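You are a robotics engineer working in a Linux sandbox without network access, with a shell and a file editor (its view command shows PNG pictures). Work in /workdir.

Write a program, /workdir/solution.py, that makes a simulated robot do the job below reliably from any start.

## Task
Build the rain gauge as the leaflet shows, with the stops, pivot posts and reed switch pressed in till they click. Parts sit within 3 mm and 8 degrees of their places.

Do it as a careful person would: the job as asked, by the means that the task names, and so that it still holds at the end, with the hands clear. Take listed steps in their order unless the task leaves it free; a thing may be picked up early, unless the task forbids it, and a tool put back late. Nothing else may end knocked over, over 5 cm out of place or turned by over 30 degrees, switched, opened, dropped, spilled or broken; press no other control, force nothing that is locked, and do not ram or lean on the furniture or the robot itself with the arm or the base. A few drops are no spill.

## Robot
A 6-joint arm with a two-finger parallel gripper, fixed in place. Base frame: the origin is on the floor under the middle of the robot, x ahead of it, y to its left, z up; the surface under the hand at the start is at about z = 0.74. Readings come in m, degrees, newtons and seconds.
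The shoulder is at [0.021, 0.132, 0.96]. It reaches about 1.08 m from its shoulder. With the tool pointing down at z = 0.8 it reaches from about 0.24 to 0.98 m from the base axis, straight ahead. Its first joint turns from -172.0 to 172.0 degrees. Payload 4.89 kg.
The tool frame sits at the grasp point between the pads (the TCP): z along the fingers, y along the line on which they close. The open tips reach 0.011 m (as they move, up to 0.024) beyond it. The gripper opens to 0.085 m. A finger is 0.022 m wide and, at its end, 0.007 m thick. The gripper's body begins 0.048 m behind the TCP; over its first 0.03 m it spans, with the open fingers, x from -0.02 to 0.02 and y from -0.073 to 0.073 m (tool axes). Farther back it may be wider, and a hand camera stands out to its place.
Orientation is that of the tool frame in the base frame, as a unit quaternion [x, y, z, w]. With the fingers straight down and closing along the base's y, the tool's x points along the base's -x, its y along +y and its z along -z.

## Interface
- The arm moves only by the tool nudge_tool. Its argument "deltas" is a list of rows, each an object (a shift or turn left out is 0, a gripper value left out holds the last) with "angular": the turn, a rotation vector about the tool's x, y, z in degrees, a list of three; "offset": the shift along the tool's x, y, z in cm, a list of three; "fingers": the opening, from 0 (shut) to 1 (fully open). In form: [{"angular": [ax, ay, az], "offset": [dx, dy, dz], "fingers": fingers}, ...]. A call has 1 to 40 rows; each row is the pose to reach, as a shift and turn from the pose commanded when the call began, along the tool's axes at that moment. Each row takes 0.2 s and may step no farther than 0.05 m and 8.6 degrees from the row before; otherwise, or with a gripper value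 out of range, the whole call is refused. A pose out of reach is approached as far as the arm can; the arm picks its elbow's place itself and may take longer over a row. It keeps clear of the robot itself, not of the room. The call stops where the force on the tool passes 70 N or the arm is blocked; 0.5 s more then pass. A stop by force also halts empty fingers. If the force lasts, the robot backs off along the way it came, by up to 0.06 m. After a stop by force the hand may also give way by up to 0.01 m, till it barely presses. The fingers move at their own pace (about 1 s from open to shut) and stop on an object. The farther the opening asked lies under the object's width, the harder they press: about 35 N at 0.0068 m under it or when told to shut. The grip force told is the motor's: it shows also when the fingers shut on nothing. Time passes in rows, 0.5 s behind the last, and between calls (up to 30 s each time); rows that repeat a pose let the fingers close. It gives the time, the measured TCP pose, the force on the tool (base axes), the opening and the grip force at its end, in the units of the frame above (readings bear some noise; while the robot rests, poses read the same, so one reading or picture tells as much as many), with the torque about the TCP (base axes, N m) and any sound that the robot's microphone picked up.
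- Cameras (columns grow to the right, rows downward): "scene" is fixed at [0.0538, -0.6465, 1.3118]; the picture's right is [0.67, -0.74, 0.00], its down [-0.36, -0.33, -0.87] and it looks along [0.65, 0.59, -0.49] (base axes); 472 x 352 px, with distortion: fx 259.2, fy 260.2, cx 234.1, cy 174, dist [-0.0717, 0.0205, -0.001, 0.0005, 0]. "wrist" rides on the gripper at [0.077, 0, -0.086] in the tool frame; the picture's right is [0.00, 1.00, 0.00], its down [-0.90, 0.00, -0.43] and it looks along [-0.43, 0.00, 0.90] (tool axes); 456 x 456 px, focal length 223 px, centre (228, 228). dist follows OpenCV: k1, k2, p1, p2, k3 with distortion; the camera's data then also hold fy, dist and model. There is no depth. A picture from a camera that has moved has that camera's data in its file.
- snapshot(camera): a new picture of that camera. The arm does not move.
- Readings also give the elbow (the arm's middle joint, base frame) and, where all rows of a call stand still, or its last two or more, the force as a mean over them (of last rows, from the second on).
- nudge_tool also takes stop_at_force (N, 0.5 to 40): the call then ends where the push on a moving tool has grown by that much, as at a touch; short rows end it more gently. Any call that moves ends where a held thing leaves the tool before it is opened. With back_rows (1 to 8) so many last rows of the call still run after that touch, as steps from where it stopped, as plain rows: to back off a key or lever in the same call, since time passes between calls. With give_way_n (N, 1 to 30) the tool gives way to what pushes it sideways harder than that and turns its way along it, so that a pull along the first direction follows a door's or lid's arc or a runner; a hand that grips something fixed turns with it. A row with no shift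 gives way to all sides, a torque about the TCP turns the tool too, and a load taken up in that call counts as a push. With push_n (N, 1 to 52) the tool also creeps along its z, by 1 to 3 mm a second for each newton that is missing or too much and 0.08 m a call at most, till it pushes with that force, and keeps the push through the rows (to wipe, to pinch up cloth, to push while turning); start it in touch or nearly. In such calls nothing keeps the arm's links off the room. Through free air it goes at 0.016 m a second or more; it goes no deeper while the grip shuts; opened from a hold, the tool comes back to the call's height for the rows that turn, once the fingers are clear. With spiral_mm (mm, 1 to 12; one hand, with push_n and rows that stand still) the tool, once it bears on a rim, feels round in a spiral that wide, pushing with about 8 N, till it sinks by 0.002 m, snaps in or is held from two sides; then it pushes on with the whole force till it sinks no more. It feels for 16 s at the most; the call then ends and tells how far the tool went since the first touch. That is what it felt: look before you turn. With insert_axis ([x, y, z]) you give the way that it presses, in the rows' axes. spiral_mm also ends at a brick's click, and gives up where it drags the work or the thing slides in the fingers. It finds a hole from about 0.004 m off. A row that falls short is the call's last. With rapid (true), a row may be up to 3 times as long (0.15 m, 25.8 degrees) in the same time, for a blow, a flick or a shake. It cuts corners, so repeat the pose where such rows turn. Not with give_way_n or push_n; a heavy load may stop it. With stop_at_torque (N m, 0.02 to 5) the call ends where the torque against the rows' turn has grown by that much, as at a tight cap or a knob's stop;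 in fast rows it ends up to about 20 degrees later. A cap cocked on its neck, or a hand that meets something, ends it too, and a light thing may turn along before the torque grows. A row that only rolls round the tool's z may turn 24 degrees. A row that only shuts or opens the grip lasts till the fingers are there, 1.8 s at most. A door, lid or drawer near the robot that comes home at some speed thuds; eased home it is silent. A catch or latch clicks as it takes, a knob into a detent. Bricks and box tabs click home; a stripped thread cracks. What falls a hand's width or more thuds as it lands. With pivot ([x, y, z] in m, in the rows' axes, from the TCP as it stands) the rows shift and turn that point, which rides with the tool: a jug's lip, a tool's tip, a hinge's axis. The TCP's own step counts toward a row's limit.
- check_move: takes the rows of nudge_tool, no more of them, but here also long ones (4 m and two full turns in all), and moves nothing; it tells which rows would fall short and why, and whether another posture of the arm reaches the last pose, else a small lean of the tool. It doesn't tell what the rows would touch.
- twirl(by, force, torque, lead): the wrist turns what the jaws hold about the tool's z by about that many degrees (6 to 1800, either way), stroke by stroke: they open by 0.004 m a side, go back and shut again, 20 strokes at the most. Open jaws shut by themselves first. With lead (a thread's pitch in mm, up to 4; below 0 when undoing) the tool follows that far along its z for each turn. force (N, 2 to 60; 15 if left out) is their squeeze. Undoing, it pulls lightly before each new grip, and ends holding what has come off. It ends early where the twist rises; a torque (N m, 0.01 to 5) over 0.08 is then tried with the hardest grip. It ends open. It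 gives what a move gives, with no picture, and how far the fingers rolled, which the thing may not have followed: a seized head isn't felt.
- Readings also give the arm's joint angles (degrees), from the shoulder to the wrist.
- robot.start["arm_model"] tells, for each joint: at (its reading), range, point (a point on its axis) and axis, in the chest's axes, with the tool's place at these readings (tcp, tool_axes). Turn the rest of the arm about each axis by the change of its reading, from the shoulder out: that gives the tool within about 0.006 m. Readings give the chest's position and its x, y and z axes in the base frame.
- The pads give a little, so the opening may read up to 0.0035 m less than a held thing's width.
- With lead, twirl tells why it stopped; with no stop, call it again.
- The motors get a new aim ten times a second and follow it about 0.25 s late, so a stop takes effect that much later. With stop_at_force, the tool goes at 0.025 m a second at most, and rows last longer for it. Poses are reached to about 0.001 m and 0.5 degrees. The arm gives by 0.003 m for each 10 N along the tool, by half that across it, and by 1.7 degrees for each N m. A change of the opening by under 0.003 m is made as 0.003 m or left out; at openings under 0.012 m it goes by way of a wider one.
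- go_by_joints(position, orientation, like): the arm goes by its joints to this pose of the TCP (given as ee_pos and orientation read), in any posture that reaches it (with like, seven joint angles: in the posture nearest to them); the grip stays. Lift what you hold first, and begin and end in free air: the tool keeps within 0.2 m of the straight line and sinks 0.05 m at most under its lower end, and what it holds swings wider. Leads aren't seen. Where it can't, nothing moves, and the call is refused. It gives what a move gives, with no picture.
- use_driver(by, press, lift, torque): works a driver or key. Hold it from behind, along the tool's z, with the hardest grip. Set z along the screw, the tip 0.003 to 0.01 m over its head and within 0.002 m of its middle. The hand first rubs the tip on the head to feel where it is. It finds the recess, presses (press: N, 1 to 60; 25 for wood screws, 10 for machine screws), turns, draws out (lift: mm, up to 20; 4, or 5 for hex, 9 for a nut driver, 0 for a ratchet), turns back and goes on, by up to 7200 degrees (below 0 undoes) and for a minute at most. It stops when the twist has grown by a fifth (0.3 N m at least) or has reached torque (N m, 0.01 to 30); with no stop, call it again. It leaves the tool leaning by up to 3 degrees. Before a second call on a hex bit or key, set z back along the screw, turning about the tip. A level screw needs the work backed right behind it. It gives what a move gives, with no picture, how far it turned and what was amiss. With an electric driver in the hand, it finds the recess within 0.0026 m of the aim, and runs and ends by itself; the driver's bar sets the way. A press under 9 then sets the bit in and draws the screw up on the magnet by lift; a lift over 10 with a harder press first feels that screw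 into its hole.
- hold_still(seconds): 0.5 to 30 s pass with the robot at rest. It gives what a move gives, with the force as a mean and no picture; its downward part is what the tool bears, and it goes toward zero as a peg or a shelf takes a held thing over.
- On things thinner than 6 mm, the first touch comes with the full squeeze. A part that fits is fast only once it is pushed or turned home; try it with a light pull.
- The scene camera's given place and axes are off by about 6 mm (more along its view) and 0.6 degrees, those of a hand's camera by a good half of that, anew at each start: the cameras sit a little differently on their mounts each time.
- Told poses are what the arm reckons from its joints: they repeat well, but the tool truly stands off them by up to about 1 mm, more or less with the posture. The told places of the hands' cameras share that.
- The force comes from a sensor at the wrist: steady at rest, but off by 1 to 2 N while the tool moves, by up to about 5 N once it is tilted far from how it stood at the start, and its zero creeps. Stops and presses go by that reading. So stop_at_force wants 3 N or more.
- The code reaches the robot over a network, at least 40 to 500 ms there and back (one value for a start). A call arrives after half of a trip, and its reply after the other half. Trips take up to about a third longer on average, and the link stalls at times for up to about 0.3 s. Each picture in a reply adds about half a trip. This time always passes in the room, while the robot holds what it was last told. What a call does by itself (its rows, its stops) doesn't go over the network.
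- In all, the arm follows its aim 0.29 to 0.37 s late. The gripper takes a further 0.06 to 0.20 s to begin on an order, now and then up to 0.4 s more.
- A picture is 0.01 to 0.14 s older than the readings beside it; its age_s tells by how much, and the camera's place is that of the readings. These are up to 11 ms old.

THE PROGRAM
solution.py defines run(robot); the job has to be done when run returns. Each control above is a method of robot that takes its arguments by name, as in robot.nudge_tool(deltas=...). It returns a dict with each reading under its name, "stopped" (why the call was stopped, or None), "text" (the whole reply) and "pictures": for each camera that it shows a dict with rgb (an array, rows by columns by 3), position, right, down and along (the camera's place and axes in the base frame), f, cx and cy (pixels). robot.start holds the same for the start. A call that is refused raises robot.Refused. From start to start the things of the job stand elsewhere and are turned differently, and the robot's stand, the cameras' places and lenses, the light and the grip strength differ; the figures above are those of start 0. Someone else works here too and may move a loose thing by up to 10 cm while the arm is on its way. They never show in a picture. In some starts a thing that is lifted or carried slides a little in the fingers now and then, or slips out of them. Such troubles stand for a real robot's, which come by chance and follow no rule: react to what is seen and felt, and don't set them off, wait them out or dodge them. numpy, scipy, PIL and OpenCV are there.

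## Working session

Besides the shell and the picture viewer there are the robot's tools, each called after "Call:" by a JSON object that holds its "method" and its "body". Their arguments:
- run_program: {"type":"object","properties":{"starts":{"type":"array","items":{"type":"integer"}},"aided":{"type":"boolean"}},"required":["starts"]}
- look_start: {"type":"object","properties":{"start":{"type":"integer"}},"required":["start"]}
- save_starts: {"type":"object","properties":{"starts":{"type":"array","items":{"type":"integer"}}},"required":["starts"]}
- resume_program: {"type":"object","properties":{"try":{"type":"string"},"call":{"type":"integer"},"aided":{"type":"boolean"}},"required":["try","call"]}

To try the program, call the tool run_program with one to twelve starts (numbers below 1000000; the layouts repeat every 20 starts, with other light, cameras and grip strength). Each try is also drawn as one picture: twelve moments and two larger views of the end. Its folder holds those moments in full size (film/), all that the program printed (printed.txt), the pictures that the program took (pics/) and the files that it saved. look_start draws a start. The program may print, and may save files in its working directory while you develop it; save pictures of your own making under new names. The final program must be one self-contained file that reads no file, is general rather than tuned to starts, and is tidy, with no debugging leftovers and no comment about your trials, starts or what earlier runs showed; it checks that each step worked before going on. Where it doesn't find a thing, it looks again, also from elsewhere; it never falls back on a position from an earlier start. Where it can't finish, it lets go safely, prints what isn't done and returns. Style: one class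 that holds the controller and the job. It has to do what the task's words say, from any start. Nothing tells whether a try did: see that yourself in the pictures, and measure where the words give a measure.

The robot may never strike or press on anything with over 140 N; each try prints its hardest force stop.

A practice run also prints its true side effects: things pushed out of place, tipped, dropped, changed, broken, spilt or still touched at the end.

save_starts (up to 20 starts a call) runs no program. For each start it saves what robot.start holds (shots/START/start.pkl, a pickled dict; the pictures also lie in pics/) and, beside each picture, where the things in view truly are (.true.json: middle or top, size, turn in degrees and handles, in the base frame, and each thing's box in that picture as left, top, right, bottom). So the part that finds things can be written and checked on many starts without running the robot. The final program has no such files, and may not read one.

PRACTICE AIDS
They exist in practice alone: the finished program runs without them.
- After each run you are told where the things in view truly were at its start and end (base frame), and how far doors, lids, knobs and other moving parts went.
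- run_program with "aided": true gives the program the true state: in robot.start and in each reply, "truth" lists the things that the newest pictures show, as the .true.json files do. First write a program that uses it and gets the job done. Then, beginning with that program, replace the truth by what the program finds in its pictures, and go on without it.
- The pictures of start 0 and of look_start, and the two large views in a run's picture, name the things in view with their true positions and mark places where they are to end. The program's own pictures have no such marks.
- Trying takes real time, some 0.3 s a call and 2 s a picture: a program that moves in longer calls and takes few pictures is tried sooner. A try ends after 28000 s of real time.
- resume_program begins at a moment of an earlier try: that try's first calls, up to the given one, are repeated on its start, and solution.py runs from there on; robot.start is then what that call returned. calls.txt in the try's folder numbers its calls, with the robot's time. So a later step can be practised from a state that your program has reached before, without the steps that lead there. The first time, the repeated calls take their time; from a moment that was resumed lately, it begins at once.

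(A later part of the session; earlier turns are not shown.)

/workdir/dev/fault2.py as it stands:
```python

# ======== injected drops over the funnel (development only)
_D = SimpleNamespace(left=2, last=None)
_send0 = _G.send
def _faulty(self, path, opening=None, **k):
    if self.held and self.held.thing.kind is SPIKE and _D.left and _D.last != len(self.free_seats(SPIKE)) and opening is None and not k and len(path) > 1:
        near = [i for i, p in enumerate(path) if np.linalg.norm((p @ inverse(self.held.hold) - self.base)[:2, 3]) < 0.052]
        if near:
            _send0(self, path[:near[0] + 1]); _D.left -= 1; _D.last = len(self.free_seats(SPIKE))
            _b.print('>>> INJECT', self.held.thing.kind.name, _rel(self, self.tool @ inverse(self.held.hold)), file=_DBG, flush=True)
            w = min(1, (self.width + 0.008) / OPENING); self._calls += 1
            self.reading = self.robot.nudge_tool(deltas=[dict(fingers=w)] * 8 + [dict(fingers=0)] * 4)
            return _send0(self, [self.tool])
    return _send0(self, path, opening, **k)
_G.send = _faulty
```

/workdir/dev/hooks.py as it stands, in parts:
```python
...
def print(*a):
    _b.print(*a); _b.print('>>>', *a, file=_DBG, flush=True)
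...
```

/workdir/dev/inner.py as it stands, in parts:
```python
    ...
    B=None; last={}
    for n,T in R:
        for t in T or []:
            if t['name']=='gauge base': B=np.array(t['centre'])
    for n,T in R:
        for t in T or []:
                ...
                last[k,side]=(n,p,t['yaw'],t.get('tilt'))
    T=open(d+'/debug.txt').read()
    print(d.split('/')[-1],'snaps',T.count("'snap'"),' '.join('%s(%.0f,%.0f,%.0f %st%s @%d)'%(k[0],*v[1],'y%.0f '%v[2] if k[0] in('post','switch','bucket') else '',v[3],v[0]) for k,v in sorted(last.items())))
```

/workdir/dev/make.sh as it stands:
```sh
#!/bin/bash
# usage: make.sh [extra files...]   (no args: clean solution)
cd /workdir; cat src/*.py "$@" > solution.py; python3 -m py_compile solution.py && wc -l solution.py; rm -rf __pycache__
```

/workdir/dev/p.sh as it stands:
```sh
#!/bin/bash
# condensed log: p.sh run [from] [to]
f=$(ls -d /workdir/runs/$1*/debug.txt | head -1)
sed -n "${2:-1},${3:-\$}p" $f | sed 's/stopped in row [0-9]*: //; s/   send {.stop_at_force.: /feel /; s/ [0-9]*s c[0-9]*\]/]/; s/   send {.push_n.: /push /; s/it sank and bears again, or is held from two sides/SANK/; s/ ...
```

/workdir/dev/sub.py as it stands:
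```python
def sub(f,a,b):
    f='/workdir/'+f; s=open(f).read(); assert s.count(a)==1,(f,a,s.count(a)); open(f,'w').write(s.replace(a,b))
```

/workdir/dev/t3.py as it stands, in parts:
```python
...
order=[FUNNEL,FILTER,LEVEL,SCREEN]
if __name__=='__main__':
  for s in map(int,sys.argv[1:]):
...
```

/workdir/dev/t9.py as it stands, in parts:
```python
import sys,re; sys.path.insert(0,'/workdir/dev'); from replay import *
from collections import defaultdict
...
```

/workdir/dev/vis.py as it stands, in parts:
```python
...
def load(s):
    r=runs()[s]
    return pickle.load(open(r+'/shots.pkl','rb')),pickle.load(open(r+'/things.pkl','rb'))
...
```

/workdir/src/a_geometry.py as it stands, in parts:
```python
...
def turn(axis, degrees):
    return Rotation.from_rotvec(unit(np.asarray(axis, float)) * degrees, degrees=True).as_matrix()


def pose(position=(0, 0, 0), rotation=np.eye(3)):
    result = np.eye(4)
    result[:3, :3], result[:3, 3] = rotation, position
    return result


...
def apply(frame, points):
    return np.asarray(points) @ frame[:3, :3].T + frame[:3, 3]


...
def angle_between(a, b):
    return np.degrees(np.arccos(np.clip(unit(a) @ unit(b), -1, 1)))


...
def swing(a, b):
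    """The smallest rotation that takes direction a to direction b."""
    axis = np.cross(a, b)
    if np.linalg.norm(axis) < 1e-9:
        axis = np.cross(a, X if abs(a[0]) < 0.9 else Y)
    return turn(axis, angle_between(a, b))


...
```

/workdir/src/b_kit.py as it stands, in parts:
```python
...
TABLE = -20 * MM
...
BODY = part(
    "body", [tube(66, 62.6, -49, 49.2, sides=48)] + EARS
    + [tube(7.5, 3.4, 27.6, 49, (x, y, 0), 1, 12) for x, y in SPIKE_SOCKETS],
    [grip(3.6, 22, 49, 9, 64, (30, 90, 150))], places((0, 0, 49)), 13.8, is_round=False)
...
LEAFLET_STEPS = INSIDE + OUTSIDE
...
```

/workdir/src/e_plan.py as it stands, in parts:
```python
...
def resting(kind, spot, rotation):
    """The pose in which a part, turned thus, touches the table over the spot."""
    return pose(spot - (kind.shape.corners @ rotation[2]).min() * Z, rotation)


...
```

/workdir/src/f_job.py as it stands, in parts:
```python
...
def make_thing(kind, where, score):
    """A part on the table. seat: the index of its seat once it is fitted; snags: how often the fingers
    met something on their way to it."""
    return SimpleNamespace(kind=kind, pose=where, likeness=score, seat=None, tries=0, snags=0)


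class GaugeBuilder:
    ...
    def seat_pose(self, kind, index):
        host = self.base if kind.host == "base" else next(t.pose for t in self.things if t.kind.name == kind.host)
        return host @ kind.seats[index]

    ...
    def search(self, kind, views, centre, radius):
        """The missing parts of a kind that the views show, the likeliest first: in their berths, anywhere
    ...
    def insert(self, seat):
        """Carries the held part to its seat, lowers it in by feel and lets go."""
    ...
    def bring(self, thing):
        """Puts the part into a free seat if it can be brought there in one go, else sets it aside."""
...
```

```bash
cd /workdir; export OMP_NUM_THREADS=1 OPENBLAS_NUM_THREADS=1; python3 - <<'EOF'
import sys; sys.path.insert(0,'/workdir/dev')
from sub import sub
sub('dev/inner.py','''    for n,T in R:
        for t in T or []:
            if t['name']=='gauge base': B=np.array(t['centre'])
''','''    b=pickle.load(open(d+'/log.pkl','rb'))[-1]['base'][:3,3]; B=np.r_[np.round(b[:2]/0.005)*0.005,0.76]
''')
sub('dev/inner.py',"T=open(d+'/debug.txt').read()","T=open(d+'/debug.txt').read(); print('   last view',R[-1][0])")
EOF
python3 dev/inner.py 031
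```

```text
   last view 154
031_start54 snaps 5 bucket(1,-2,36 y-90 t8 @154) level(49,0,7 t0 @154) post(-21,0,17 y91 t0 @154) post(23,0,17 y90 t0 @154) screen(1,-47,7 t0 @154) screen(1,47,7 t0 @154) stop(1,-23,10 t0 @79) stop(1,23,10 t0 @93) switch(-49,0,18 y90 t0 @154)
   last view 184
031_start55 snaps 5 bucket(1,-1,36 y-90 t8 @184) level(49,0,7 t0 @184) post(-21,0,17 y91 t0 @184) post(23,0,17 y90 t0 @184) screen(1,-47,7 t0 @184) screen(1,47,7 t0 @184) stop(1,-23,10 t0 @115) stop(1,23,10 t0 @115) switch(-49,0,18 y91 t0 @184)
   last view 146
031_start56 snaps 5 bucket(0,-1,36 y-90 t8 @146) level(49,0,7 t0 @146) post(-22,0,17 y90 t0 @146) post(22,0,17 y91 t0 @146) screen(1,-47,7 t0 @146) screen(1,46,7 t0 @146) stop(0,-23,10 t0 @86) stop(0,23,10 t0 @88) switch(-50,0,18 y90 t0 @146)
   last view 161
031_start57 snaps 5 bucket(1,-1,36 y90 t8 @161) level(49,0,7 t0 @111) post(-22,0,17 y90 t0 @161) post(22,0,17 y90 t0 @161) screen(1,-47,7 t0 @161) screen(1,47,7 t0 @161) stop(0,-23,10 t0 @89) stop(0,23,10 t0 @161) switch(-50,0,18 y93 t0 @161)
   last view 167
031_start58 snaps 5 bucket(0,-1,36 y-90 t8 @167) level(49,0,7 t0 @117) post(-21,0,17 y90 t0 @167) post(23,0,17 y90 t0 @167) screen(1,-47,7 t0 @167) screen(0,47,7 t0 @167) stop(1,-23,10 t0 @106) stop(0,23,10 t0 @93) switch(-49,0,18 y90 t0 @167)
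   last view 153
031_start59 snaps 5 bucket(1,-2,36 y-90 t8 @153) level(48,-1,7 t0 @153) post(-22,0,17 y91 t0 @153) post(22,0,17 y90 t0 @153) screen(1,-47,7 t0 @153) screen(1,47,7 t0 @153) stop(0,-23,10 t0 @90) stop(0,23,10 t0 @91) switch(-50,0,18 y90 t0 @153)
   last view 163
031_start60 snaps 5 bucket(-1,-1,36 y-90 t8 @163) level(49,0,7 t0 @113) post(-22,0,17 y-90 t0 @113) post(23,0,17 y91 t0 @163) screen(0,-47,7 t0 @163) screen(1,47,7 t0 @163) stop(0,-23,10 t0 @102) stop(0,23,10 t0 @109) switch(-50,0,18 y91 t0 @117)
   last view 154
031_start61 snaps 5 bucket(0,-1,36 y-90 t8 @154) level(49,0,7 t0 @154) post(-22,0,17 y90 t0 @154) post(22,0,17 y89 t0 @154) screen(1,-47,7 t0 @154) screen(1,47,7 t0 @103) stop(1,-23,10 t0 @84) stop(1,23,10 t0 @79) switch(-50,1,18 y89 t0 @154)
   last view 171
031_start62 snaps 5 bucket(0,-2,36 y-90 t8 @171) level(48,-1,7 t0 @113) post(-22,0,17 y90 t0 @112) post(22,0,17 y92 t0 @171) screen(1,-48,7 t0 @171) screen(1,46,7 t0 @171) stop(0,-23,10 t0 @102) stop(0,23,10 t0 @104) switch(-50,0,18 y89 t0 @125)
```

```bash
cd /workdir; for r in 031_start57 031_start62; do echo == $r; n=$(grep -n "pick bucket" runs/$r/debug.txt | head -1 | cut -d: -f1); W=190 dev/p.sh $r $((n-1)) $((n+34)); done; echo == 61;  n=$(grep -n "may have" runs/031_start61/debug.txt | head -1 | cut -d: -f1); W=190 dev/p.sh 031_start61 $((n-2)) $((n+5))
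```

```text
== 031_start57
[429] inspect bucket (-20.4,174.7,3.9) t0 1.59 moved (0.1,0.1,0.4) views [74, 75]
[429] pick bucket lean 5 roll 91 cost 0.4 open 41 depth 15.8
[438] feel 6} left (-0.1,0.1,-0.7) F [-0.3 -0.4  0.4] w41.1  
[442]    send shut w32.0 g36 at (-20.8,177.1,27.3) t175 
>>> Mishap: the bucket slipped.
[443]   recover: w26.5 at (-21.0,177.3,48.1) t175  
>>> Mishap: the bucket slipped.
[444]   recover: w0.0 at (-20.9,177.3,48.3) t175 the held thing left the tool; the commanded pose is now the measured one 
[462] seek bucket [('(-20.7,175.2,3.5) t3', (1.63))]
[468] inspect bucket (-21.5,175.3,3.5) t0 1.61 moved (-0.8,0.1,0.1) views [82, 83]
[468] pick bucket lean 5 roll -93 cost 0.4 open 41 depth 15.8
[476] feel 6} left (0.0,0.4,0.0) F [ 0.2 -0.2  0.7] w41.1  
[480]    send shut w32.0 g36 at (-22.0,174.5,27.5) t175 
[481]   held w32.0 view 84
[487]   hold change (tool) (0.1,-0.0,-0.1) 0.8deg like 1.31 view 85
[487]   host off (0.1,-0.3,0.1)
[491] feel 6} left (-0.7,0.5,-1.7) F [-1.6  0.2  5.4] w32.0  
[491]   let go at (0.8,-2.2,35.8) t7
[500] inspect bucket (0.9,-2.0,35.8) t8 1.54 moved (0.1,0.2,0.0) views [86, 87]
[506] inspect level (-81.9,-112.1,-2.7) t0 1.49 moved (-0.5,0.4,0.9) views [88, 89]
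[506] pick level lean 0 roll -2 cost 0.6 open 25 depth 8.9
[514] feel 6} left (0.6,0.4,0.1) F [-0.1  0.   0.3] w24.8  
[518]    send shut w16.0 g36 at (-82.7,-112.7,19.6) t180 
[519]   held w16.0 view 90
[524]   hold change (tool) (0.2,0.0,0.2) 0.1deg like 1.27 view 91
[524]   host off (0.3,0.0,-0.1)
[528] feel 6} left (-0.1,-0.2,-2.3) F [-1.   0.7  4.5] w16.0  
[528]   let go at (48.4,0.1,7.3) t0
[537] inspect level (48.6,0.3,7.0) t0 1.37 moved (0.2,0.2,-0.3) views [92, 93]
[545] inspect switch (-115.6,-160.7,-5.6) t90 1.34 moved (-0.1,0.2,-0.2) views [94, 95]
[545] pick switch lean 0 roll -12 cost 0.4 open 29 depth 8.5
[553] feel 6} left (0.1,0.2,-0.5) F [0.1 0.  0.2] w29.6  
[557]    send shut w20.1 g35 at (-111.9,-162.6,16.2) t180 
[558]   held w20.1 view 96
[560] feel 4} left (0.3,-0.6,-3.8) F [-0.5 -0.5  1.4] w20.1 TOUCH 
[560]   let go at (-200.3,0.5,-14.7) t90
== 031_start62
[408] inspect bucket (-20.5,175.0,3.9) t0 1.60 moved (-0.1,0.0,0.2) views [71, 72]
[408] pick bucket lean 5 roll 86 cost 0.4 open 41 depth 15.8
[415] feel 6} left (-0.4,-0.3,-0.7) F [0.1 0.8 0.1] w41.0  
[419]    send shut w31.9 g44 at (-20.7,176.7,26.6) t175 
[420]   held w31.9 view 73
>>> Mishap: the bucket slipped.
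[421]   recover: w0.0 at (-21.0,176.7,95.7) t175 the held thing left the tool; the commanded pose is now the measured one 
[438] seek bucket [('(-21.2,175.2,3.4) t0', (1.41))]
[444] inspect bucket (-23.0,175.1,3.6) t0 1.62 moved (-1.8,-0.0,0.1) views [79, 80]
[444] pick bucket lean 5 roll 85 cost 0.4 open 41 depth 15.8
[451] feel 6} left (-0.8,0.1,-0.1) F [ 0.2 -0.3 -0.1] w41.4  
[455]    send shut w31.9 g44 at (-23.3,176.4,25.9) t175 
[456]   held w31.9 view 81
>>> Mishap: the bucket slipped.
[457]   recover: w0.0 at (-23.0,177.2,106.7) t175 the held thing left the tool; the commanded pose is now the measured one 
[474] seek bucket [('(-20.5,175.8,3.2) t2', (1.55))]
[480] inspect bucket (-21.4,175.8,4.0) t0 1.61 moved (-0.9,-0.0,0.7) views [87, 88]
[480] pick bucket lean 5 roll 85 cost 0.4 open 41 depth 15.8
[490] feel 6} left (-0.1,0.3,0.0) F [ 0.1  0.3 -0.3] w40.7  
[494]    send shut w31.9 g44 at (-21.5,178.4,26.4) t175 
[495]   held w31.9 view 89
[500]   hold change (tool) (-0.1,0.4,-0.2) 1.0deg like 1.42 view 90
[500]   host off (0.3,-0.1,0.0)
[504] feel 6} left (0.4,0.4,-2.2) F [-0.1  0.   3.4] w31.9  
[504]   let go at (-0.1,-1.7,36.2) t7
[513] inspect bucket (-0.2,-1.3,36.4) t8 1.58 moved (-0.1,0.4,0.2) views [91, 92]
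[521] inspect level (-118.7,-119.2,-3.2) t0 1.44 moved (0.0,-0.1,-0.1) views [93, 94]
[521] pick level lean 0 roll 4 cost 0.7 open 25 depth 8.9
[529] feel 6} left (-0.2,0.4,0.0) F [0.1 0.4 0.2] w25.1  
[533]    send shut w16.0 g44 at (-118.9,-119.3,19.8) t180 
[534]   held w16.0 view 95
[539]   hold change (tool) (0.2,-0.1,0.2) 0.0deg like 1.26 view 96
[539]   host off (0.2,-0.1,0.0)
[543] feel 6} left (-0.0,0.5,-1.8) F [-1.2  1.3  4.3] w16.0  
[543]   let go at (48.2,-0.7,6.8) t0
[552] inspect level (48.1,-0.9,6.3) t0 1.39 moved (-0.0,-0.2,-0.5) views [97, 98]
== 61
[541] feel 6} left (0.1,-0.4,-5.7) F [-0.4  0.7  1.2] w0.0 TOUCH 
[542] push 20} left (-0.6,0.7,1.6) F [-4.4  3.6 19.6] w0.0  {'heard': 'snap'}
>>> A level may have left its seat.
[555] recheck, views to 94
[561] inspect level (48.7,0.2,7.0) t0 1.38 moved (0.7,0.2,0.0) views [95, 96]
[567] recheck, views to 98
[574] inspect body (108.1,254.9,38.8) t0 1.54 moved (0.1,-0.2,0.3) views [99, 100]
[574] pick body lean 0 roll -5 cost 0.2 open 20 depth 27.6
```

```bash
cd /workdir; python3 - <<'EOF'
import glob,re,collections
picks=collections.Counter(); slips=collections.Counter(); rows=[]
for d in sorted(glob.glob('runs/02[3-7]_*')+glob.glob('runs/03*_*')):
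    try: L=open(d+'/debug.txt').read().split('\n')
    except Exception: continue
    inj=False; mine=[]; slides=0; z0=None; done=False
    for i,l in enumerate(L):
        m=re.search(r'\] pick (\w+)',l)
        if m: picks[m.group(1)]+=1; inj=False; done=False
        m=re.search(r'send shut .* at \((.*?)\)',l)
        if m: p0=[float(x) for x in m.group(1).split(',')]
        if 'INJECT' in l: inj=True
        m=re.search(r'hold change \(tool\) \((.*?)\)',l)
        if m and max(abs(float(x)) for x in m.group(1).split(','))>2.5: slides+=1
        m=re.search(r'the (\w+) slipped',l)
        if m and not inj and not done:
            done=True; slips[m.group(1)]+=1
            r=re.search(r'at \((.*?)\)',L[i+1]); p=[float(x) for x in r.group(1).split(',')]
            mine.append('%s(up %.0f, across %.0f)'%(m.group(1),p[2]-p0[2],((p[0]-p0[0])**2+(p[1]-p0[1])**2)**.5))
    if mine: print(d[5:],'slides',slides,mine)
print({k:(slips[k],picks[k]) for k in picks})
EOF
```

```text
023_start8 slides 0 ['screen(up 131, across 0)']
024_start10 slides 0 ['funnel(up 22, across 0)']
024_start15 slides 0 ['stop(up 8, across 330)']
025_start27 slides 0 ['switch(up 21, across 36)']
026_start30 slides 0 ['level(up 76, across 1)']
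026_start31 slides 1 ['spike(up 38, across 120)']
026_start35 slides 0 ['stop(up -10, across 330)']
027_start29 slides 1 ['spike(up 27, across 0)']
027_start41 slides 0 ['post(up 69, across 208)', 'switch(up 58, across 1)']
027_start42 slides 0 ['switch(up 57, across 101)']
027_start43 slides 0 ['stop(up 56, across 28)']
027_start44 slides 1 ['stop(up 55, across 0)']
030_start49 slides 0 ['spike(up 147, across 172)']
031_start54 slides 1 ['post(up 45, across 0)']
031_start55 slides 0 ['stop(up 47, across 91)', 'bucket(up 21, across 0)', 'funnel(up 69, across 1)']
031_start57 slides 1 ['bucket(up 21, across 0)']
031_start58 slides 0 ['stop(up 44, across 106)']
031_start62 slides 0 ['bucket(up 69, across 0)', 'bucket(up 81, across 1)', 'funnel(up 115, across 0)']
{'stop': (6, 239), 'screen': (1, 136), 'post': (2, 147), 'bucket': (4, 70), 'level': (1, 74), 'switch': (3, 76), 'body': (0, 78), 'funnel': (3, 65), 'filter': (0, 77), 'spike': (3, 410)}
```

```bash
cd /workdir; sed -i 's/left=2, last=None/left=1, last=None/' dev/fault2.py; dev/make.sh dev/hooks.py dev/fault2.py
```

```text
1947 solution.py
```

Call:
{"method": "run_program", "body": {"starts": [63,64,65,66,67,68]}}

```text
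start 63: the program ran to its end; ended at 1846 s after 1033 calls; force stops 0; side effects: none; picture: runs/032_start63/film.png
truly, at the start (base frame, m): drain screen middle [0.596, 0.265, 0.747], turned -89.0 degrees; drain screen middle [0.651, 0.188, 0.757], turned 31.0 degrees; tipping bucket middle [0.735, 0.065, 0.764], turned -90.0 degrees; bubble level middle [0.651, -0.238, 0.757], turned 141.0 degrees; gauge body middle [0.863, 0.145, 0.799], turned -90.0 degrees; collector funnel middle [0.835, -0.49, 0.769], turned 172.0 degrees; leaf filter middle [0.919, -0.203, 0.773], turned -179.0 degrees; bird spike middle [0.675, -0.325, 0.795], turned -90.0 degrees; bird spike middle [0.675, -0.377, 0.795], turned -90.0 degrees; bird spike middle [0.675, -0.429, 0.795], turned -90.0 degrees; bird spike middle [0.735, -0.325, 0.795], turned -90.0 degrees; bird spike middle [0.735, -0.377, 0.795], turned -90.0 degrees; bird spike middle [0.735, -0.429, 0.795], turned -90.0 degrees; bucket stop middle [0.723, 0.279, 0.746], turned 16.0 degrees; pivot post middle [0.625, -0.003, 0.748], turned 79.0 degrees; reed switch middle [0.595, 0.094, 0.745], turned 100.0 degrees
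truly, at the end (base frame, m): gauge body middle [0.755, -0.11, 0.809], turned -90.0 degrees; collector funnel middle [0.755, -0.11, 0.85], turned -114.0 degrees; leaf filter middle [0.755, -0.11, 0.851], turned -176.0 degrees; bird spike middle [0.791, -0.174, 0.887], turned -114.0 degrees; bird spike middle [0.719, -0.046, 0.887], turned -107.0 degrees; bird spike middle [0.718, -0.173, 0.887], turned 4.0 degrees; bird spike middle [0.828, -0.11, 0.887], turned -42.0 degrees; bird spike middle [0.791, -0.046, 0.887], turned -38.0 degrees; bird spike middle [0.682, -0.11, 0.887], turned -34.0 degrees; gauge base middle [0.755, -0.11, 0.762], turned -90.0 degrees; rain gauge kit board middle [0.795, -0.11, 0.757], turned -90.0 degrees
Mishap: the spike slipped.

start 64: the program ran to its end; ended at 1693 s after 1011 calls; force stops 0; side effects: none; picture: runs/032_start64/film.png
truly, at the start (base frame, m): drain screen middle [0.611, 0.089, 0.757], turned -4.0 degrees; tipping bucket middle [0.685, 0.015, 0.764], turned -90.0 degrees; bubble level middle [0.554, -0.055, 0.747], turned 41.0 degrees; gauge body middle [0.813, 0.095, 0.799], turned -90.0 degrees; collector funnel middle [0.808, -0.339, 0.776], turned -6.0 degrees; leaf filter middle [0.849, -0.088, 0.773], turned 116.0 degrees; bird spike middle [0.625, -0.375, 0.795], turned -90.0 degrees; bird spike middle [0.625, -0.427, 0.795], turned -90.0 degrees; bird spike middle [0.625, -0.479, 0.795], turned -90.0 degrees; bird spike middle [0.685, -0.375, 0.795], turned -90.0 degrees; bird spike middle [0.685, -0.427, 0.795], turned -90.0 degrees; bird spike middle [0.685, -0.479, 0.795], turned -90.0 degrees; pivot post middle [0.586, 0.033, 0.754], turned 116.0 degrees; pivot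 post middle [0.599, -0.026, 0.754], turned 163.0 degrees; reed switch middle [0.608, -0.118, 0.755], turned -123.0 degrees
truly, at the end (base frame, m): gauge body middle [0.705, -0.16, 0.809], turned -90.0 degrees; collector funnel middle [0.705, -0.159, 0.85], turned -24.0 degrees; leaf filter middle [0.705, -0.159, 0.851], turned 109.0 degrees; bird spike middle [0.741, -0.224, 0.887], turned -98.0 degrees; bird spike middle [0.669, -0.097, 0.887], turned -112.0 degrees; bird spike middle [0.668, -0.223, 0.887], turned -158.0 degrees; bird spike middle [0.778, -0.16, 0.887], turned -55.0 degrees; bird spike middle [0.742, -0.096, 0.887], turned -54.0 degrees; bird spike middle [0.632, -0.159, 0.887], turned -51.0 degrees; gauge base middle [0.706, -0.159, 0.762], turned -90.0 degrees; rain gauge kit board middle [0.745, -0.16, 0.757], turned -90.0 degrees
Mishap: the spike slipped.

start 65: the program ran to its end; ended at 6127 s after 3601 calls; force stops 0; side effects: none; picture: runs/032_start65/film.png
truly, at the start (base frame, m): drain screen middle [0.555, 0.243, 0.747], turned 121.0 degrees; drain screen middle [0.688, 0.187, 0.757], turned -71.0 degrees; tipping bucket middle [0.685, 0.115, 0.764], turned -90.0 degrees; bubble level middle [0.659, -0.194, 0.757], turned -90.0 degrees; gauge body middle [0.813, 0.195, 0.799], turned -90.0 degrees; collector funnel middle [0.82, -0.335, 0.779], turned -90.0 degrees; leaf filter middle [0.747, -0.199, 0.773], turned 25.0 degrees; bird spike middle [0.625, -0.275, 0.795], turned -90.0 degrees; bird spike middle [0.625, -0.327, 0.795], turned -90.0 degrees; bird spike middle [0.625, -0.379, 0.795], turned -90.0 degrees; bird spike middle [0.685, -0.275, 0.795], turned -90.0 degrees; bird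 spike middle [0.685, -0.327, 0.795], turned -90.0 degrees; bird spike middle [0.685, -0.379, 0.795], turned -90.0 degrees; bucket stop middle [0.589, 0.188, 0.756], turned 102.0 degrees; pivot post middle [0.625, 0.145, 0.767], turned -90.0 degrees; pivot post middle [0.579, 0.047, 0.751], turned -107.0 degrees
truly, at the end (base frame, m): gauge body middle [0.705, -0.059, 0.809], turned -90.0 degrees; collector funnel middle [0.706, -0.059, 0.85], turned -84.0 degrees; leaf filter middle [0.706, -0.06, 0.851], turned 35.0 degrees; bird spike middle [0.742, -0.123, 0.887], turned -108.0 degrees; bird spike middle [0.632, -0.059, 0.887], turned -50.0 degrees; bird spike middle [0.742, 0.004, 0.887], turned 22.0 degrees; bird spike middle [0.778, -0.06, 0.887], turned -50.0 degrees; bird spike middle [0.675, -0.09, 0.867], turned -107.0 degrees; bird spike middle [0.668, 0.004, 0.887], turned -105.0 degrees; gauge base middle [0.705, -0.06, 0.762], turned -90.0 degrees; rain gauge kit board middle [0.745, -0.06, 0.757], turned -90.0 degrees
Mishap: the spike slipped.
Mishap: a spike was not where it was expected.
Mishap: a spike was not where it was expected.
Mishap: a spike was not where it was expected.
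Mishap: a spike was not where it was expected.
Mishap: a spike was not where it was expected.
A spike is no longer where it was.
Mishap: a spike was not where it was expected.
Mishap: a spike was not where it was expected.
Mishap: a spike was not where it was expected.
Mishap: a spike can't be found.
Mishap: a spike was not where it was expected.
Mishap: a spike was not where it was expected.
Mishap: a spike was not where it was expected.
Mishap: the spike has moved.
Mishap: a spike was not where it was expected.
Mishap: a spike was not where it was expected.
Mishap: a spike was not where it was expected.
Mishap: a spike was not where it was expected.
Mishap: a spike was not where it was expected.
Mishap: a spike was not where it was expected.
Mishap: a spike was not where it was expected.
Mishap: a spike was not where it was expected.
Mishap: a spike was not where it was expected.
Mishap: a spike was not where it was expected.
Not fitted: spike

start 66: the program ran to its end; ended at 1369 s after 677 calls; force stops 0; side effects: none; picture: runs/032_start66/film.png
truly, at the start (base frame, m): drain screen middle [0.603, 0.228, 0.747], turned -146.0 degrees; drain screen middle [0.703, 0.21, 0.757], turned -10.0 degrees; tipping bucket middle [0.735, 0.115, 0.764], turned -90.0 degrees; bubble level middle [0.61, -0.155, 0.747], turned -86.0 degrees; gauge body middle [0.863, 0.195, 0.799], turned -90.0 degrees; collector funnel middle [0.87, -0.335, 0.779], turned -90.0 degrees; leaf filter middle [0.927, -0.215, 0.773], turned -94.0 degrees; bird spike middle [0.675, -0.275, 0.795], turned -90.0 degrees; bird spike middle [0.675, -0.327, 0.795], turned -90.0 degrees; bird spike middle [0.675, -0.379, 0.795], turned -90.0 degrees; bird spike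 middle [0.735, -0.275, 0.795], turned -90.0 degrees; bird spike middle [0.735, -0.327, 0.795], turned -90.0 degrees; bird spike middle [0.735, -0.379, 0.795], turned -90.0 degrees; bucket stop middle [0.661, 0.313, 0.746], turned 83.0 degrees; bucket stop middle [0.617, 0.122, 0.746], turned -120.0 degrees; pivot post middle [0.751, 0.195, 0.754], turned -69.0 degrees
truly, at the end (base frame, m): drain screen middle [0.603, 0.228, 0.747], turned -146.0 degrees; drain screen middle [0.703, 0.21, 0.757], turned -10.0 degrees; tipping bucket middle [0.735, 0.115, 0.764], turned -90.0 degrees; bubble level middle [0.61, -0.155, 0.747], turned -86.0 degrees; gauge body middle [0.863, 0.195, 0.799], turned -90.0 degrees; collector funnel middle [0.87, -0.335, 0.779], turned -90.0 degrees; leaf filter middle [0.927, -0.215, 0.773], turned -94.0 degrees; bird spike middle [0.675, -0.275, 0.795], turned -90.0 degrees; bird spike middle [0.675, -0.327, 0.795], turned -90.0 degrees; bird spike middle [0.675, -0.379, 0.795], turned -90.0 degrees; bird spike middle [0.735, -0.275, 0.795], turned -90.0 degrees; bird spike middle [0.735, -0.327, 0.795], turned -90.0 degrees; bird spike middle [0.735, -0.379, 0.795], turned -90.0 degrees; bucket stop middle [0.755, -0.083, 0.77], turned 113.0 degrees; bucket stop middle [0.575, -0.061, 0.749], turned -176.0 degrees; pivot post middle [0.751, 0.195, 0.754], turned -69.0 degrees
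Mishap: the stop slipped.
Not fitted: stop, screen, screen, post, post, bucket, level, switch, body, funnel, filter, spike, spike, spike, spike, spike, spike

start 67: the program ran to its end; ended at 2964 s after 1644 calls; force stops 0; side effects: none; picture: runs/032_start67/film.png
truly, at the start (base frame, m): drain screen middle [0.544, 0.166, 0.757], turned 28.0 degrees; drain screen middle [0.611, 0.101, 0.757], turned 44.0 degrees; tipping bucket middle [0.635, 0.015, 0.764], turned -90.0 degrees; bubble level middle [0.508, -0.12, 0.747], turned 66.0 degrees; gauge body middle [0.763, 0.095, 0.799], turned -90.0 degrees; collector funnel middle [0.77, -0.435, 0.779], turned -90.0 degrees; leaf filter middle [0.764, -0.134, 0.773], turned -64.0 degrees; bird spike middle [0.575, -0.375, 0.795], turned -90.0 degrees; bird spike middle [0.575, -0.427, 0.795], turned -90.0 degrees; bird spike middle [0.575, -0.479, 0.795], turned -90.0 degrees; bird spike middle [0.635, -0.375, 0.795], turned -90.0 degrees; bird spike middle [0.635, -0.427, 0.795], turned -90.0 degrees; bird spike middle [0.635, -0.479, 0.795], turned -90.0 degrees; bucket stop middle [0.649, 0.126, 0.756], turned 62.0 degrees; pivot post middle [0.657, 0.089, 0.754], turned 145.0 degrees; pivot post middle [0.518, 0.062, 0.744], turned -54.0 degrees
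truly, at the end (base frame, m): gauge body middle [0.656, -0.16, 0.809], turned -90.0 degrees; collector funnel middle [0.656, -0.161, 0.85], turned -69.0 degrees; leaf filter middle [0.657, -0.161, 0.851], turned -92.0 degrees; bird spike middle [0.693, -0.223, 0.887], turned -114.0 degrees; bird spike middle [0.619, -0.096, 0.887], turned -96.0 degrees; bird spike middle [0.619, -0.222, 0.887], turned -155.0 degrees; bird spike middle [0.729, -0.16, 0.887], turned -41.0 degrees; bird spike middle [0.693, -0.097, 0.887], turned -136.0 degrees; bird spike middle [0.583, -0.16, 0.887], turned 21.0 degrees; gauge base middle [0.655, -0.16, 0.762], turned -90.0 degrees; rain gauge kit board middle [0.695, -0.16, 0.757], turned -90.0 degrees
Mishap: a stop was not where it was expected.
Mishap: the spike slipped.
Mishap: the fingers did not close on the spike as planned.
Mishap: the fingers did not close on the spike as planned.
Mishap: the fingers did not close on the spike as planned.
Mishap: the spike has moved.
Mishap: the fingers did not close on the spike as planned.
Mishap: the fingers did not close on the spike as planned.
Mishap: the fingers did not close on the spike as planned.
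Mishap: the spike can't be gripped where it lies.
Mishap: the spike can't be gripped where it lies.
Mishap: the fingers did not close on the spike as planned.

start 68: the program ran to its end; ended at 3696 s after 1908 calls; force stops 0; side effects: none; picture: runs/032_start68/film.png
truly, at the start (base frame, m): drain screen middle [0.466, 0.199, 0.749], turned -93.0 degrees; drain screen middle [0.514, 0.121, 0.757], turned -4.0 degrees; tipping bucket middle [0.585, 0.065, 0.764], turned -90.0 degrees; bubble level middle [0.468, -0.236, 0.747], turned 122.0 degrees; gauge body middle [0.713, 0.145, 0.799], turned -90.0 degrees; collector funnel middle [0.72, -0.385, 0.779], turned -90.0 degrees; leaf filter middle [0.789, -0.265, 0.773], turned 177.0 degrees; bird spike middle [0.525, -0.325, 0.795], turned -90.0 degrees; bird spike middle [0.525, -0.377, 0.795], turned -90.0 degrees; bird spike middle [0.525, -0.429, 0.795], turned -90.0 degrees; bird spike middle [0.585, -0.325, 0.795], turned -90.0 degrees; bird spike middle [0.585, -0.377, 0.795], turned -90.0 degrees; bird spike middle [0.585, -0.429, 0.795], turned -90.0 degrees; bucket stop middle [0.505, 0.243, 0.756], turned 114.0 degrees; bucket stop middle [0.592, 0.14, 0.756], turned 178.0 degrees; pivot post middle [0.501, 0.067, 0.754], turned -123.0 degrees
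truly, at the end (base frame, m): gauge body middle [0.605, -0.11, 0.809], turned -90.0 degrees; collector funnel middle [0.606, -0.11, 0.85], turned -41.0 degrees; leaf filter middle [0.607, -0.111, 0.851], turned 159.0 degrees; bird spike middle [0.641, -0.173, 0.887], turned -93.0 degrees; bird spike middle [0.641, -0.047, 0.887], turned 45.0 degrees; bird spike middle [0.532, -0.11, 0.887], turned -42.0 degrees; bird spike middle [0.678, -0.11, 0.887], turned -52.0 degrees; bird spike middle [0.568, -0.173, 0.887], turned -136.0 degrees; bird spike middle [0.569, -0.046, 0.887], turned -105.0 degrees; gauge base middle [0.605, -0.11, 0.762], turned -90.0 degrees; rain gauge kit board middle [0.645, -0.11, 0.757], turned -90.0 degrees
Mishap: the body slipped.
Mishap: the spike slipped.
Mishap: a spike was not where it was expected.
solution.py:334: RuntimeWarning: invalid value encountered in arccos
  bend = np.arccos(min(1, (stretch ** 2 + FOREARM ** 2 - UPPER_ARM ** 2) / (2 * stretch * FOREARM)))
Mishap: the fingers did not close on the spike as planned.
Mishap: a spike was not where it was expected.
Mishap: a spike was not where it was expected.
Mishap: a spike was not where it was expected.
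Mishap: the spike can't be gripped where it lies.
Mishap: the spike can't be gripped where it lies.
Mishap: a spike was not where it was expected.
Mishap: a spike was not where it was expected.
Mishap: a spike was not where it was expected.
```

```bash
cd /workdir; W=180 dev/p.sh 032_start66 1 110
```

```text
[96] base (754.9,-60.4,760.2) corr (-2.1,-3.0,-3.5)
[96] body (108.1,254.9,38.5) t0 1.33 | funnel (114.9,-275.0,18.2) t0 1.86 | bucket (-19.8,175.2,3.1) t0 1.51 | filter (171.7,-155.1,13.1) t0 1.28 | post (-114.0,100.0,-6.2) t90 1.3
[104] inspect stop (-138.2,181.8,-14.8) t90 1.37 moved (0.0,-0.3,-0.1) views [31, 32]
[104] pick stop lean 15 roll 25 cost 0.8 open 21 depth 9.7
[112] feel 6} left (0.2,0.5,0.5) F [ 0.7 -0.4  0.9] w21.3  
[116]    send shut w11.5 g35 at (-136.5,181.2,8.9) t165 
[117]   held w11.5 view 33
>>> Mishap: the stop slipped.
[118]   recover: w0.0 at (-178.0,5.8,57.7) t166 the held thing left the tool; the commanded pose is now the measured one 
[198] seek stop [('(-93.1,372.6,-15.1) t90', (1.19)), ('(-134.4,77.0,-11.6) t180', (1.19))]
[205] inspect stop (-93.2,372.6,-14.6) t90 1.40 moved (-0.1,-0.1,0.5) views [60, 61]
[205] pick stop lean 0 roll -80 cost -1.0 open 27 depth 10.4
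[213] feel 6} left (0.4,-0.6,0.6) F [-0.3 -0.1  0.3] w26.7  
[217]    send shut w18.0 g34 at (-92.8,375.7,6.1) t180 
[218]   held w18.0 view 62
[221] feel 4} left (0.1,-0.3,-3.7) F [-0.3 -0.4  0.8] w18.0 TOUCH 
[221]   let go at (-180.0,0.3,-14.3) t90
[230] inspect stop (-180.2,0.6,-14.9) t90 1.46 moved (-0.2,0.6,-0.9) views [63, 64]
[230] pick stop lean 0 roll -15 cost 0.4 open 21 depth 9.8
[238] feel 6} left (-0.2,-0.2,0.9) F [ 0.  -0.2  0.5] w20.8  
[242]    send shut w11.5 g34 at (-178.4,0.3,6.4) t180 
[243]   held w11.5 view 65
[245] feel 4} left (-0.0,0.1,-3.8) F [ 0.5 -0.5  0.9] w11.5 TOUCH 
[245]   let go at (-179.8,-0.1,-14.2) t90
[254] inspect stop (-179.8,0.5,-15.3) t90 1.39 moved (0.2,0.5,-1.3) views [66, 67]
[254] pick stop lean 55 roll -45 cost 2.4 open 21 depth 7.8
[262] feel 6} left (0.0,-0.3,-0.6) F [ 0.4  1.4 -0.4] w21.3  
[266]    send shut w11.5 g35 at (-170.7,16.0,5.4) t125 
[267]   held w11.5 view 68
[272]   hold change (tool) (0.3,0.0,0.3) 0.1deg like 0.71 view 69
[272]   host off (0.2,-0.1,-0.1)
[276] feel 6} left (0.0,0.2,-3.6) F [-1.5 -0.3  0.4] w11.5 TOUCH 
[276]   let go at (0.3,-23.3,10.7) t0
[285] inspect stop (0.3,-23.5,9.9) t0 1.39 moved (-0.0,-0.2,-0.7) views [70, 71]
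[287]    send shut w0.0 g28 at (0.3,-23.3,54.4) t180 
[291] feel 6} left (-0.2,0.3,-5.9) F [-0.2  0.   1.2] w0.0 TOUCH 
[292] push 20} left (-0.3,-0.1,1.5) F [-4.6  1.  19.3] w0.0  {'heard': 'snap'}
[302] inspect stop (-134.2,76.7,-11.6) t180 1.37 moved (0.1,-0.4,-0.0) views [72, 73]
[302] pick stop lean 0 roll -30 cost -1.0 open 21 depth 15.3
[310] feel 6} left (0.4,-0.3,-0.0) F [-0.1 -0.2  0.4] w20.8  
[314]    send shut w12.0 g35 at (-139.3,75.9,5.6) t180 
[315]   held w12.0 view 74
[317] feel 4} left (-0.2,0.1,-3.2) F [ 0.2 -0.6  0.7] w12.0 TOUCH 
[317]   let go at (-179.8,-0.2,-12.3) t180
[326] inspect stop (-180.2,-0.1,-11.7) t180 1.41 moved (-0.2,-0.1,-0.2) views [75, 76]
[326] pick stop lean 0 roll -130 cost -1.0 open 21 depth 15.3
[333] feel 6} left (-0.0,-0.2,0.3) F [-0.3 -0.6  0.6] w21.3  
[337]    send shut w12.0 g35 at (-182.1,2.6,5.9) t180 
[338]   held w12.0 view 77
[340] feel 4} left (-0.6,-0.4,-4.3) F [-0.4 -0.2  1. ] w12.0 TOUCH 
[340]   let go at (-179.4,0.4,-11.2) t180
[349] inspect stop (-179.7,0.2,-11.9) t180 1.39 moved (0.3,0.2,-0.4) views [78, 79]
[349] pick stop lean 0 roll -130 cost -1.0 open 21 depth 15.3
[357] feel 6} left (-0.1,0.5,-0.0) F [-0.2  0.   1.1] w21.3  
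[361]    send shut w11.5 g34 at (-181.3,3.6,6.0) t180 
[362]   held w11.5 view 80
[364] feel 4} left (-0.3,-0.4,-4.3) F [-0.1 -0.6  0.5] w11.5 TOUCH 
[364]   let go at (-179.7,0.5,-11.2) t180
[373] inspect stop (-179.8,0.4,-11.6) t180 1.37 moved (0.2,0.4,-0.1) views [81, 82]
[373] pick stop lean 0 roll -130 cost -1.0 open 21 depth 15.3
[381] feel 6} left (0.2,0.1,0.1) F [ 0.2 -0.3  0.7] w20.8  
[383]    send shut w11.5 g35 at (-181.1,3.3,6.1) t180 
[384]   held w11.5 view 83
[386] feel 4} left (-0.2,0.1,-3.9) F [ 0.  -0.3  0.6] w11.5 TOUCH 
[386]   let go at (-179.7,-0.1,-11.6) t180
[395] inspect stop (-179.5,-0.3,-12.1) t180 1.35 moved (0.5,-0.3,-0.6) views [84, 85]
[395] pick stop lean 0 roll -130 cost -1.0 open 21 depth 15.3
[403] feel 6} left (-0.7,-0.7,0.2) F [-0.3 -0.4  0.5] w21.3  
[406]    send shut w11.5 g35 at (-181.0,2.7,5.8) t180 
[407]   held w11.5 view 86
[409] feel 4} left (-0.2,-0.9,-4.4) F [ 0.2 -0.1  1. ] w11.5 TOUCH 
[409]   let go at (-179.8,0.9,-11.1) t180
[418] inspect stop (-179.7,0.7,-12.0) t180 1.38 moved (0.3,0.7,-0.5) views [87, 88]
[418] pick stop lean 0 roll -130 cost -1.0 open 21 depth 15.3
[426] feel 6} left (-0.1,0.0,0.4) F [ 0.2 -0.5  0.7] w20.8  
[430]    send shut w11.5 g35 at (-180.8,3.5,5.8) t179 
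[431]   held w11.5 view 89
[433] feel 4} left (-0.2,-0.3,-3.9) F [ 0.2 -0.3  1. ] w11.5 TOUCH 
[433]   let go at (-179.7,0.3,-11.6) t180
[442] inspect stop (-179.4,0.0,-12.1) t180 1.38 moved (0.6,0.0,-0.6) views [90, 91]
[442] pick stop lean 0 roll -130 cost -1.0 open 21 depth 15.3
[450] feel 6} left (0.1,0.4,0.4) F [-0.6 -0.2  0.3] w20.8  
[454]    send shut w11.5 g35 at (-180.1,3.9,5.9) t180 
[455]   held w11.5 view 92
[457] feel 4} left (0.0,0.8,-4.1) F [ 0.1 -0.6  1.2] w11.5 TOUCH 
[457]   let go at (-180.0,-0.9,-11.4) t180
[466] inspect stop (-179.8,-1.0,-11.6) t180 1.33 moved (0.2,-1.0,-0.1) views [93, 94]
[466] pick stop lean 0 roll -130 cost -1.0 open 21 depth 15.3
[474] feel 6} left (0.3,0.2,-0.1) F [-0.1 -0.3  0.1] w21.3  
[478]    send shut w11.5 g35 at (-181.0,1.6,5.2) t180 
[479]   held w11.5 view 95
[481] feel 4} left (-0.4,0.1,-3.3) F [-0.5 -0.2  1. ] w11.5 TOUCH 
[481]   let go at (-179.6,-0.0,-12.2) t180
[490] inspect stop (-179.7,0.2,-12.2) t180 1.36 moved (0.3,0.2,-0.7) views [96, 97]
[490] pick stop lean 0 roll -130 cost -1.0 open 21 depth 15.3
[498] feel 6} left (0.4,-0.1,0.9) F [ 0.2 -0.5  0.1] w20.8  
[502]    send shut w11.5 g34 at (-181.2,3.4,5.7) t180 
[503]   held w11.5 view 98
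[505] feel 4} left (0.3,0.6,-3.0) F [-0.2 -0.4  0.8] w11.5 TOUCH 
[505]   let go at (-180.3,-0.5,-12.5) t180
[514] inspect stop (-180.4,-0.5,-11.7) t180 1.36 moved (-0.4,-0.5,-0.2) views [99, 100]
[514] pick stop lean 0 roll -130 cost -1.0 open 21 depth 15.3
[522] feel 6} left (0.4,0.2,-0.4) F [-0.3 -0.1  0.7] w21.3  
[526]    send shut w11.5 g35 at (-181.5,2.1,6.5) t180 
[527]   held w11.5 view 101
[529] feel 4} left (0.7,0.3,-4.0) F [ 0.2 -0.5  1. ] w11.5 TOUCH 
[529]   let go at (-180.7,-0.3,-11.6) t180
[538] inspect stop (-180.6,0.1,-11.5) t180 1.37 moved (-0.6,0.1,-0.0) views [102, 103]
[538] pick stop lean 0 roll -130 cost -1.0 open 21 depth 15.3
[546] feel 6} left (-0.3,0.4,-0.1) F [ 0.1 -0.7  0.6] w21.3  
```

```bash
cd /workdir; export OMP_NUM_THREADS=1 OPENBLAS_NUM_THREADS=1; sed -n 30,80p dev/vis.py; cat > dev/dead.py <<'EOF'
# ideal-execution simulation of the planning from all resting attitudes
import sys; sys.path.insert(0,'/workdir/dev'); from replay import *
from scipy.spatial import ConvexHull
def stable(kind):
    """resting rotations: hull faces over which the middle stands"""
    P=kind.shape.corners; H=ConvexHull(P); out=[]
    c=np.zeros(3)+{'spike':(0,0,-0.012),'stop':(0,0,0.0015),'post':(0,0,0.002),'switch':(0,0,0.003),'bucket':(0,0,-0.006),'funnel':(0,0,0.006)}.get(kind.name,(0,0,0))
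    for eq,s in zip(H.equations,H.simplices):
        n=eq[:3]; q=c-(n@c+eq[3])*n
        w=np.linalg.lstsq(np.vstack([P[s].T,np.ones(3)*1e-2]),np.r_[q,1e-2],rcond=None)[0]
        if (w>-1e-3).all():
            key=np.array([np.hypot(*n[:2]),0,n[2]]) if kind.is_round or kind is BODY else np.array([abs(n[0]),abs(n[1]),n[2]])
            if all(angle_between(key,o)>8 for o in out): out.append(key)
    return [swing(n,-Z) for n in out]
class Sim(GaugeBuilder):
    def pick(s,thing,plan): s.held=SimpleNamespace(thing=thing,hold=plan.hold,refuge=None); s.moves.append('p' if plan.width is None else 'T')
    def insert(s,seat): s.held=None; s.done=True
    def put_down(s,target): s.held.thing.pose=target; s.held=None
def sim(kind,B,R,spot):
    g=Sim(SimpleNamespace(start={})); g.base=pose((*B,0.76)); g.reading=dict(ee_pos=(B[0]-0.15,B[1],0.9),orientation=(0,1,0,0),gripper_width=0.085)
    for k in LEAFLET_STEPS[:LEAFLET_STEPS.index(kind)]:
        for i in range(len(k.seats)):
            t=make_thing(k,g.seat_pose(k,i),2); t.seat=i; g.things.append(t)
    t=make_thing(kind,resting(kind,apply(g.base,spot),R),2); g.things.append(t); g.moves=[]; g.done=False
    for n in range(6):
        t.tries+=1
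        try: g.bring(t)
        except RuntimeError as e: return ''.join(g.moves)+'!ERR'
        if g.done: return ''.join(g.moves)
        g.moves[-1]+='%.0f>'%angle_between(t.pose[:3,2],Z)
        if g.moves[-1][0]=='p' and n and g.moves[-2]==g.moves[-1]: break
    return ''.join(g.moves)+'!DEAD'
if __name__=='__main__':
    for name in sys.argv[1].split(','):
        kind=KIND[name]
        for R in stable(kind):
            t0=time.time()
            res=[sim(kind,B,turn(Z,yaw)@R,(-0.19,0.03,TABLE)) for B,yaw in (((0.605,-0.26),10),((0.755,-0.06),100),((0.655,-0.11),215))]
            print(name,'up=',np.round(R[2],2),res,'%.0fs'%(time.time()-t0),flush=True)
EOF
(python3 dev/dead.py stop,screen,post,level,switch > /tmp/d1.txt 2>&1 &  python3 dev/dead.py bucket,filter,spike,funnel,body > /tmp/d2.txt 2>&1; wait); cat /tmp/d1.txt /tmp/d2.txt
```

```text
    r=runs()[s]
    return pickle.load(open(r+'/shots.pkl','rb')),pickle.load(open(r+'/things.pkl','rb'))
def use(*names):
    import sys
    g=sys._getframe(1).f_globals
    for f in sorted(glob.glob('/workdir/src/*.py')):
        if not names or f.split('/')[-1][0] in names: exec(compile(open(f).read(),f,'exec'),g)
stop up= [-1.  0.  0.] ['T', 'T', 'T90>T'] 5s
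stop up= [-0.63  0.   -0.77] ['T90>T', 'T90>T', 'T90>T'] 8s
stop up= [0. 0. 1.] ['T', 'T', 'T'] 1s
stop up= [-0.  0. -1.] ['p180>p180>!DEAD', 'p180>p180>!DEAD', 'p180>p180>!DEAD'] 104s
screen up= [-1.  0.  0.] ['T0>T', 'T0>T', 'T0>T'] 13s
screen up= [0. 0. 1.] ['T', 'T', 'T'] 3s
screen up= [-0.  0. -1.] ['T90>T0>T', 'T90>T0>T', 'T90>T0>T'] 47s
post up= [-1.  0.  0.] ['T', 'T', 'T'] 1s
post up= [-0. -1.  0.] ['T', 'T', 'T'] 1s
post up= [-0.  0. -1.] ['T90>T', 'T90>T', 'T90>T'] 2s
post up= [0. 0. 1.] ['T', 'T', 'T'] 0s
level up= [-1.  0.  0.] ['T0>T', 'T0>T', 'T0>T'] 8s
level up= [-0.71  0.    0.7 ] ['T', 'T', 'T'] 2s
level up= [-0.71  0.   -0.7 ] ['T90>T0>T', 'T90>T0>T', 'T90>T0>T'] 25s
level up= [-0.  0. -1.] ['T90>T0>T', 'T90>T0>T', 'T90>T0>T'] 27s
level up= [0. 0. 1.] ['T', 'T', 'T'] 2s
switch up= [-1.  0.  0.] ['T', 'T', 'T'] 0s
switch up= [-0. -1.  0.] ['T90>T', 'T90>T', 'T'] 4s
switch up= [-0.  0. -1.] ['T90>T', 'T90>T', 'T90>T'] 1s
switch up= [0. 0. 1.] ['T', 'T', 'T'] 0s
bucket up= [-0.91 -0.2  -0.37] ['p112>p112>!DEAD', 'p112>p112>!DEAD', 'p112>p112>!DEAD'] 4s
bucket up= [-0.92  0.   -0.4 ] ['p114>p114>!DEAD', 'p114>p114>!DEAD', 'p114>p114>!DEAD'] 4s
bucket up= [-0.   -0.47 -0.88] ['p152>p152>!DEAD', 'p152>p152>!DEAD', 'p152>p152>!DEAD'] 4s
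bucket up= [-0.  0. -1.] ['p180>p180>!DEAD', 'p180>p180>!DEAD', 'p180>p180>!DEAD'] 4s
bucket up= [0. 0. 1.] ['T', 'T', 'T'] 0s
filter up= [-0.99  0.   -0.16] ['T90>T', 'T', 'T'] 2s
filter up= [0. 0. 1.] ['T', 'T', 'T'] 0s
filter up= [-0.  0. -1.] ['T90>T', 'T90>T', 'T90>T'] 2s
spike up= [-1.  0.  0.] ['T90>T', 'T', 'T'] 6s
spike up= [0. 0. 1.] ['T', 'T', 'T'] 1s
spike up= [-0.  0. -1.] ['T90>T', 'T90>T', 'T90>T'] 10s
funnel up= [-0.47  0.    0.88] ['T', 'T', 'T'] 1s
funnel up= [0. 0. 1.] ['T', 'T', 'T'] 0s
funnel up= [-0.  0. -1.] ['!ERR', '!ERR', '!ERR'] 2s
/workdir/src/b_kit.py:183: RuntimeWarning: invalid value encountered in arccos
  bend = np.arccos(min(1, (stretch ** 2 + FOREARM ** 2 - UPPER_ARM ** 2) / (2 * stretch * FOREARM)))
body up= [-0.99  0.   -0.17] ['!ERR', '!ERR', '!ERR'] 8s
body up= [-1.    0.    0.06] ['!ERR', '!ERR', '!ERR'] 9s
body up= [0. 0. 1.] ['T', 'T', 'T'] 1s
body up= [-0.  0. -1.] ['!ERR', '!ERR', '!ERR'] 5s
```

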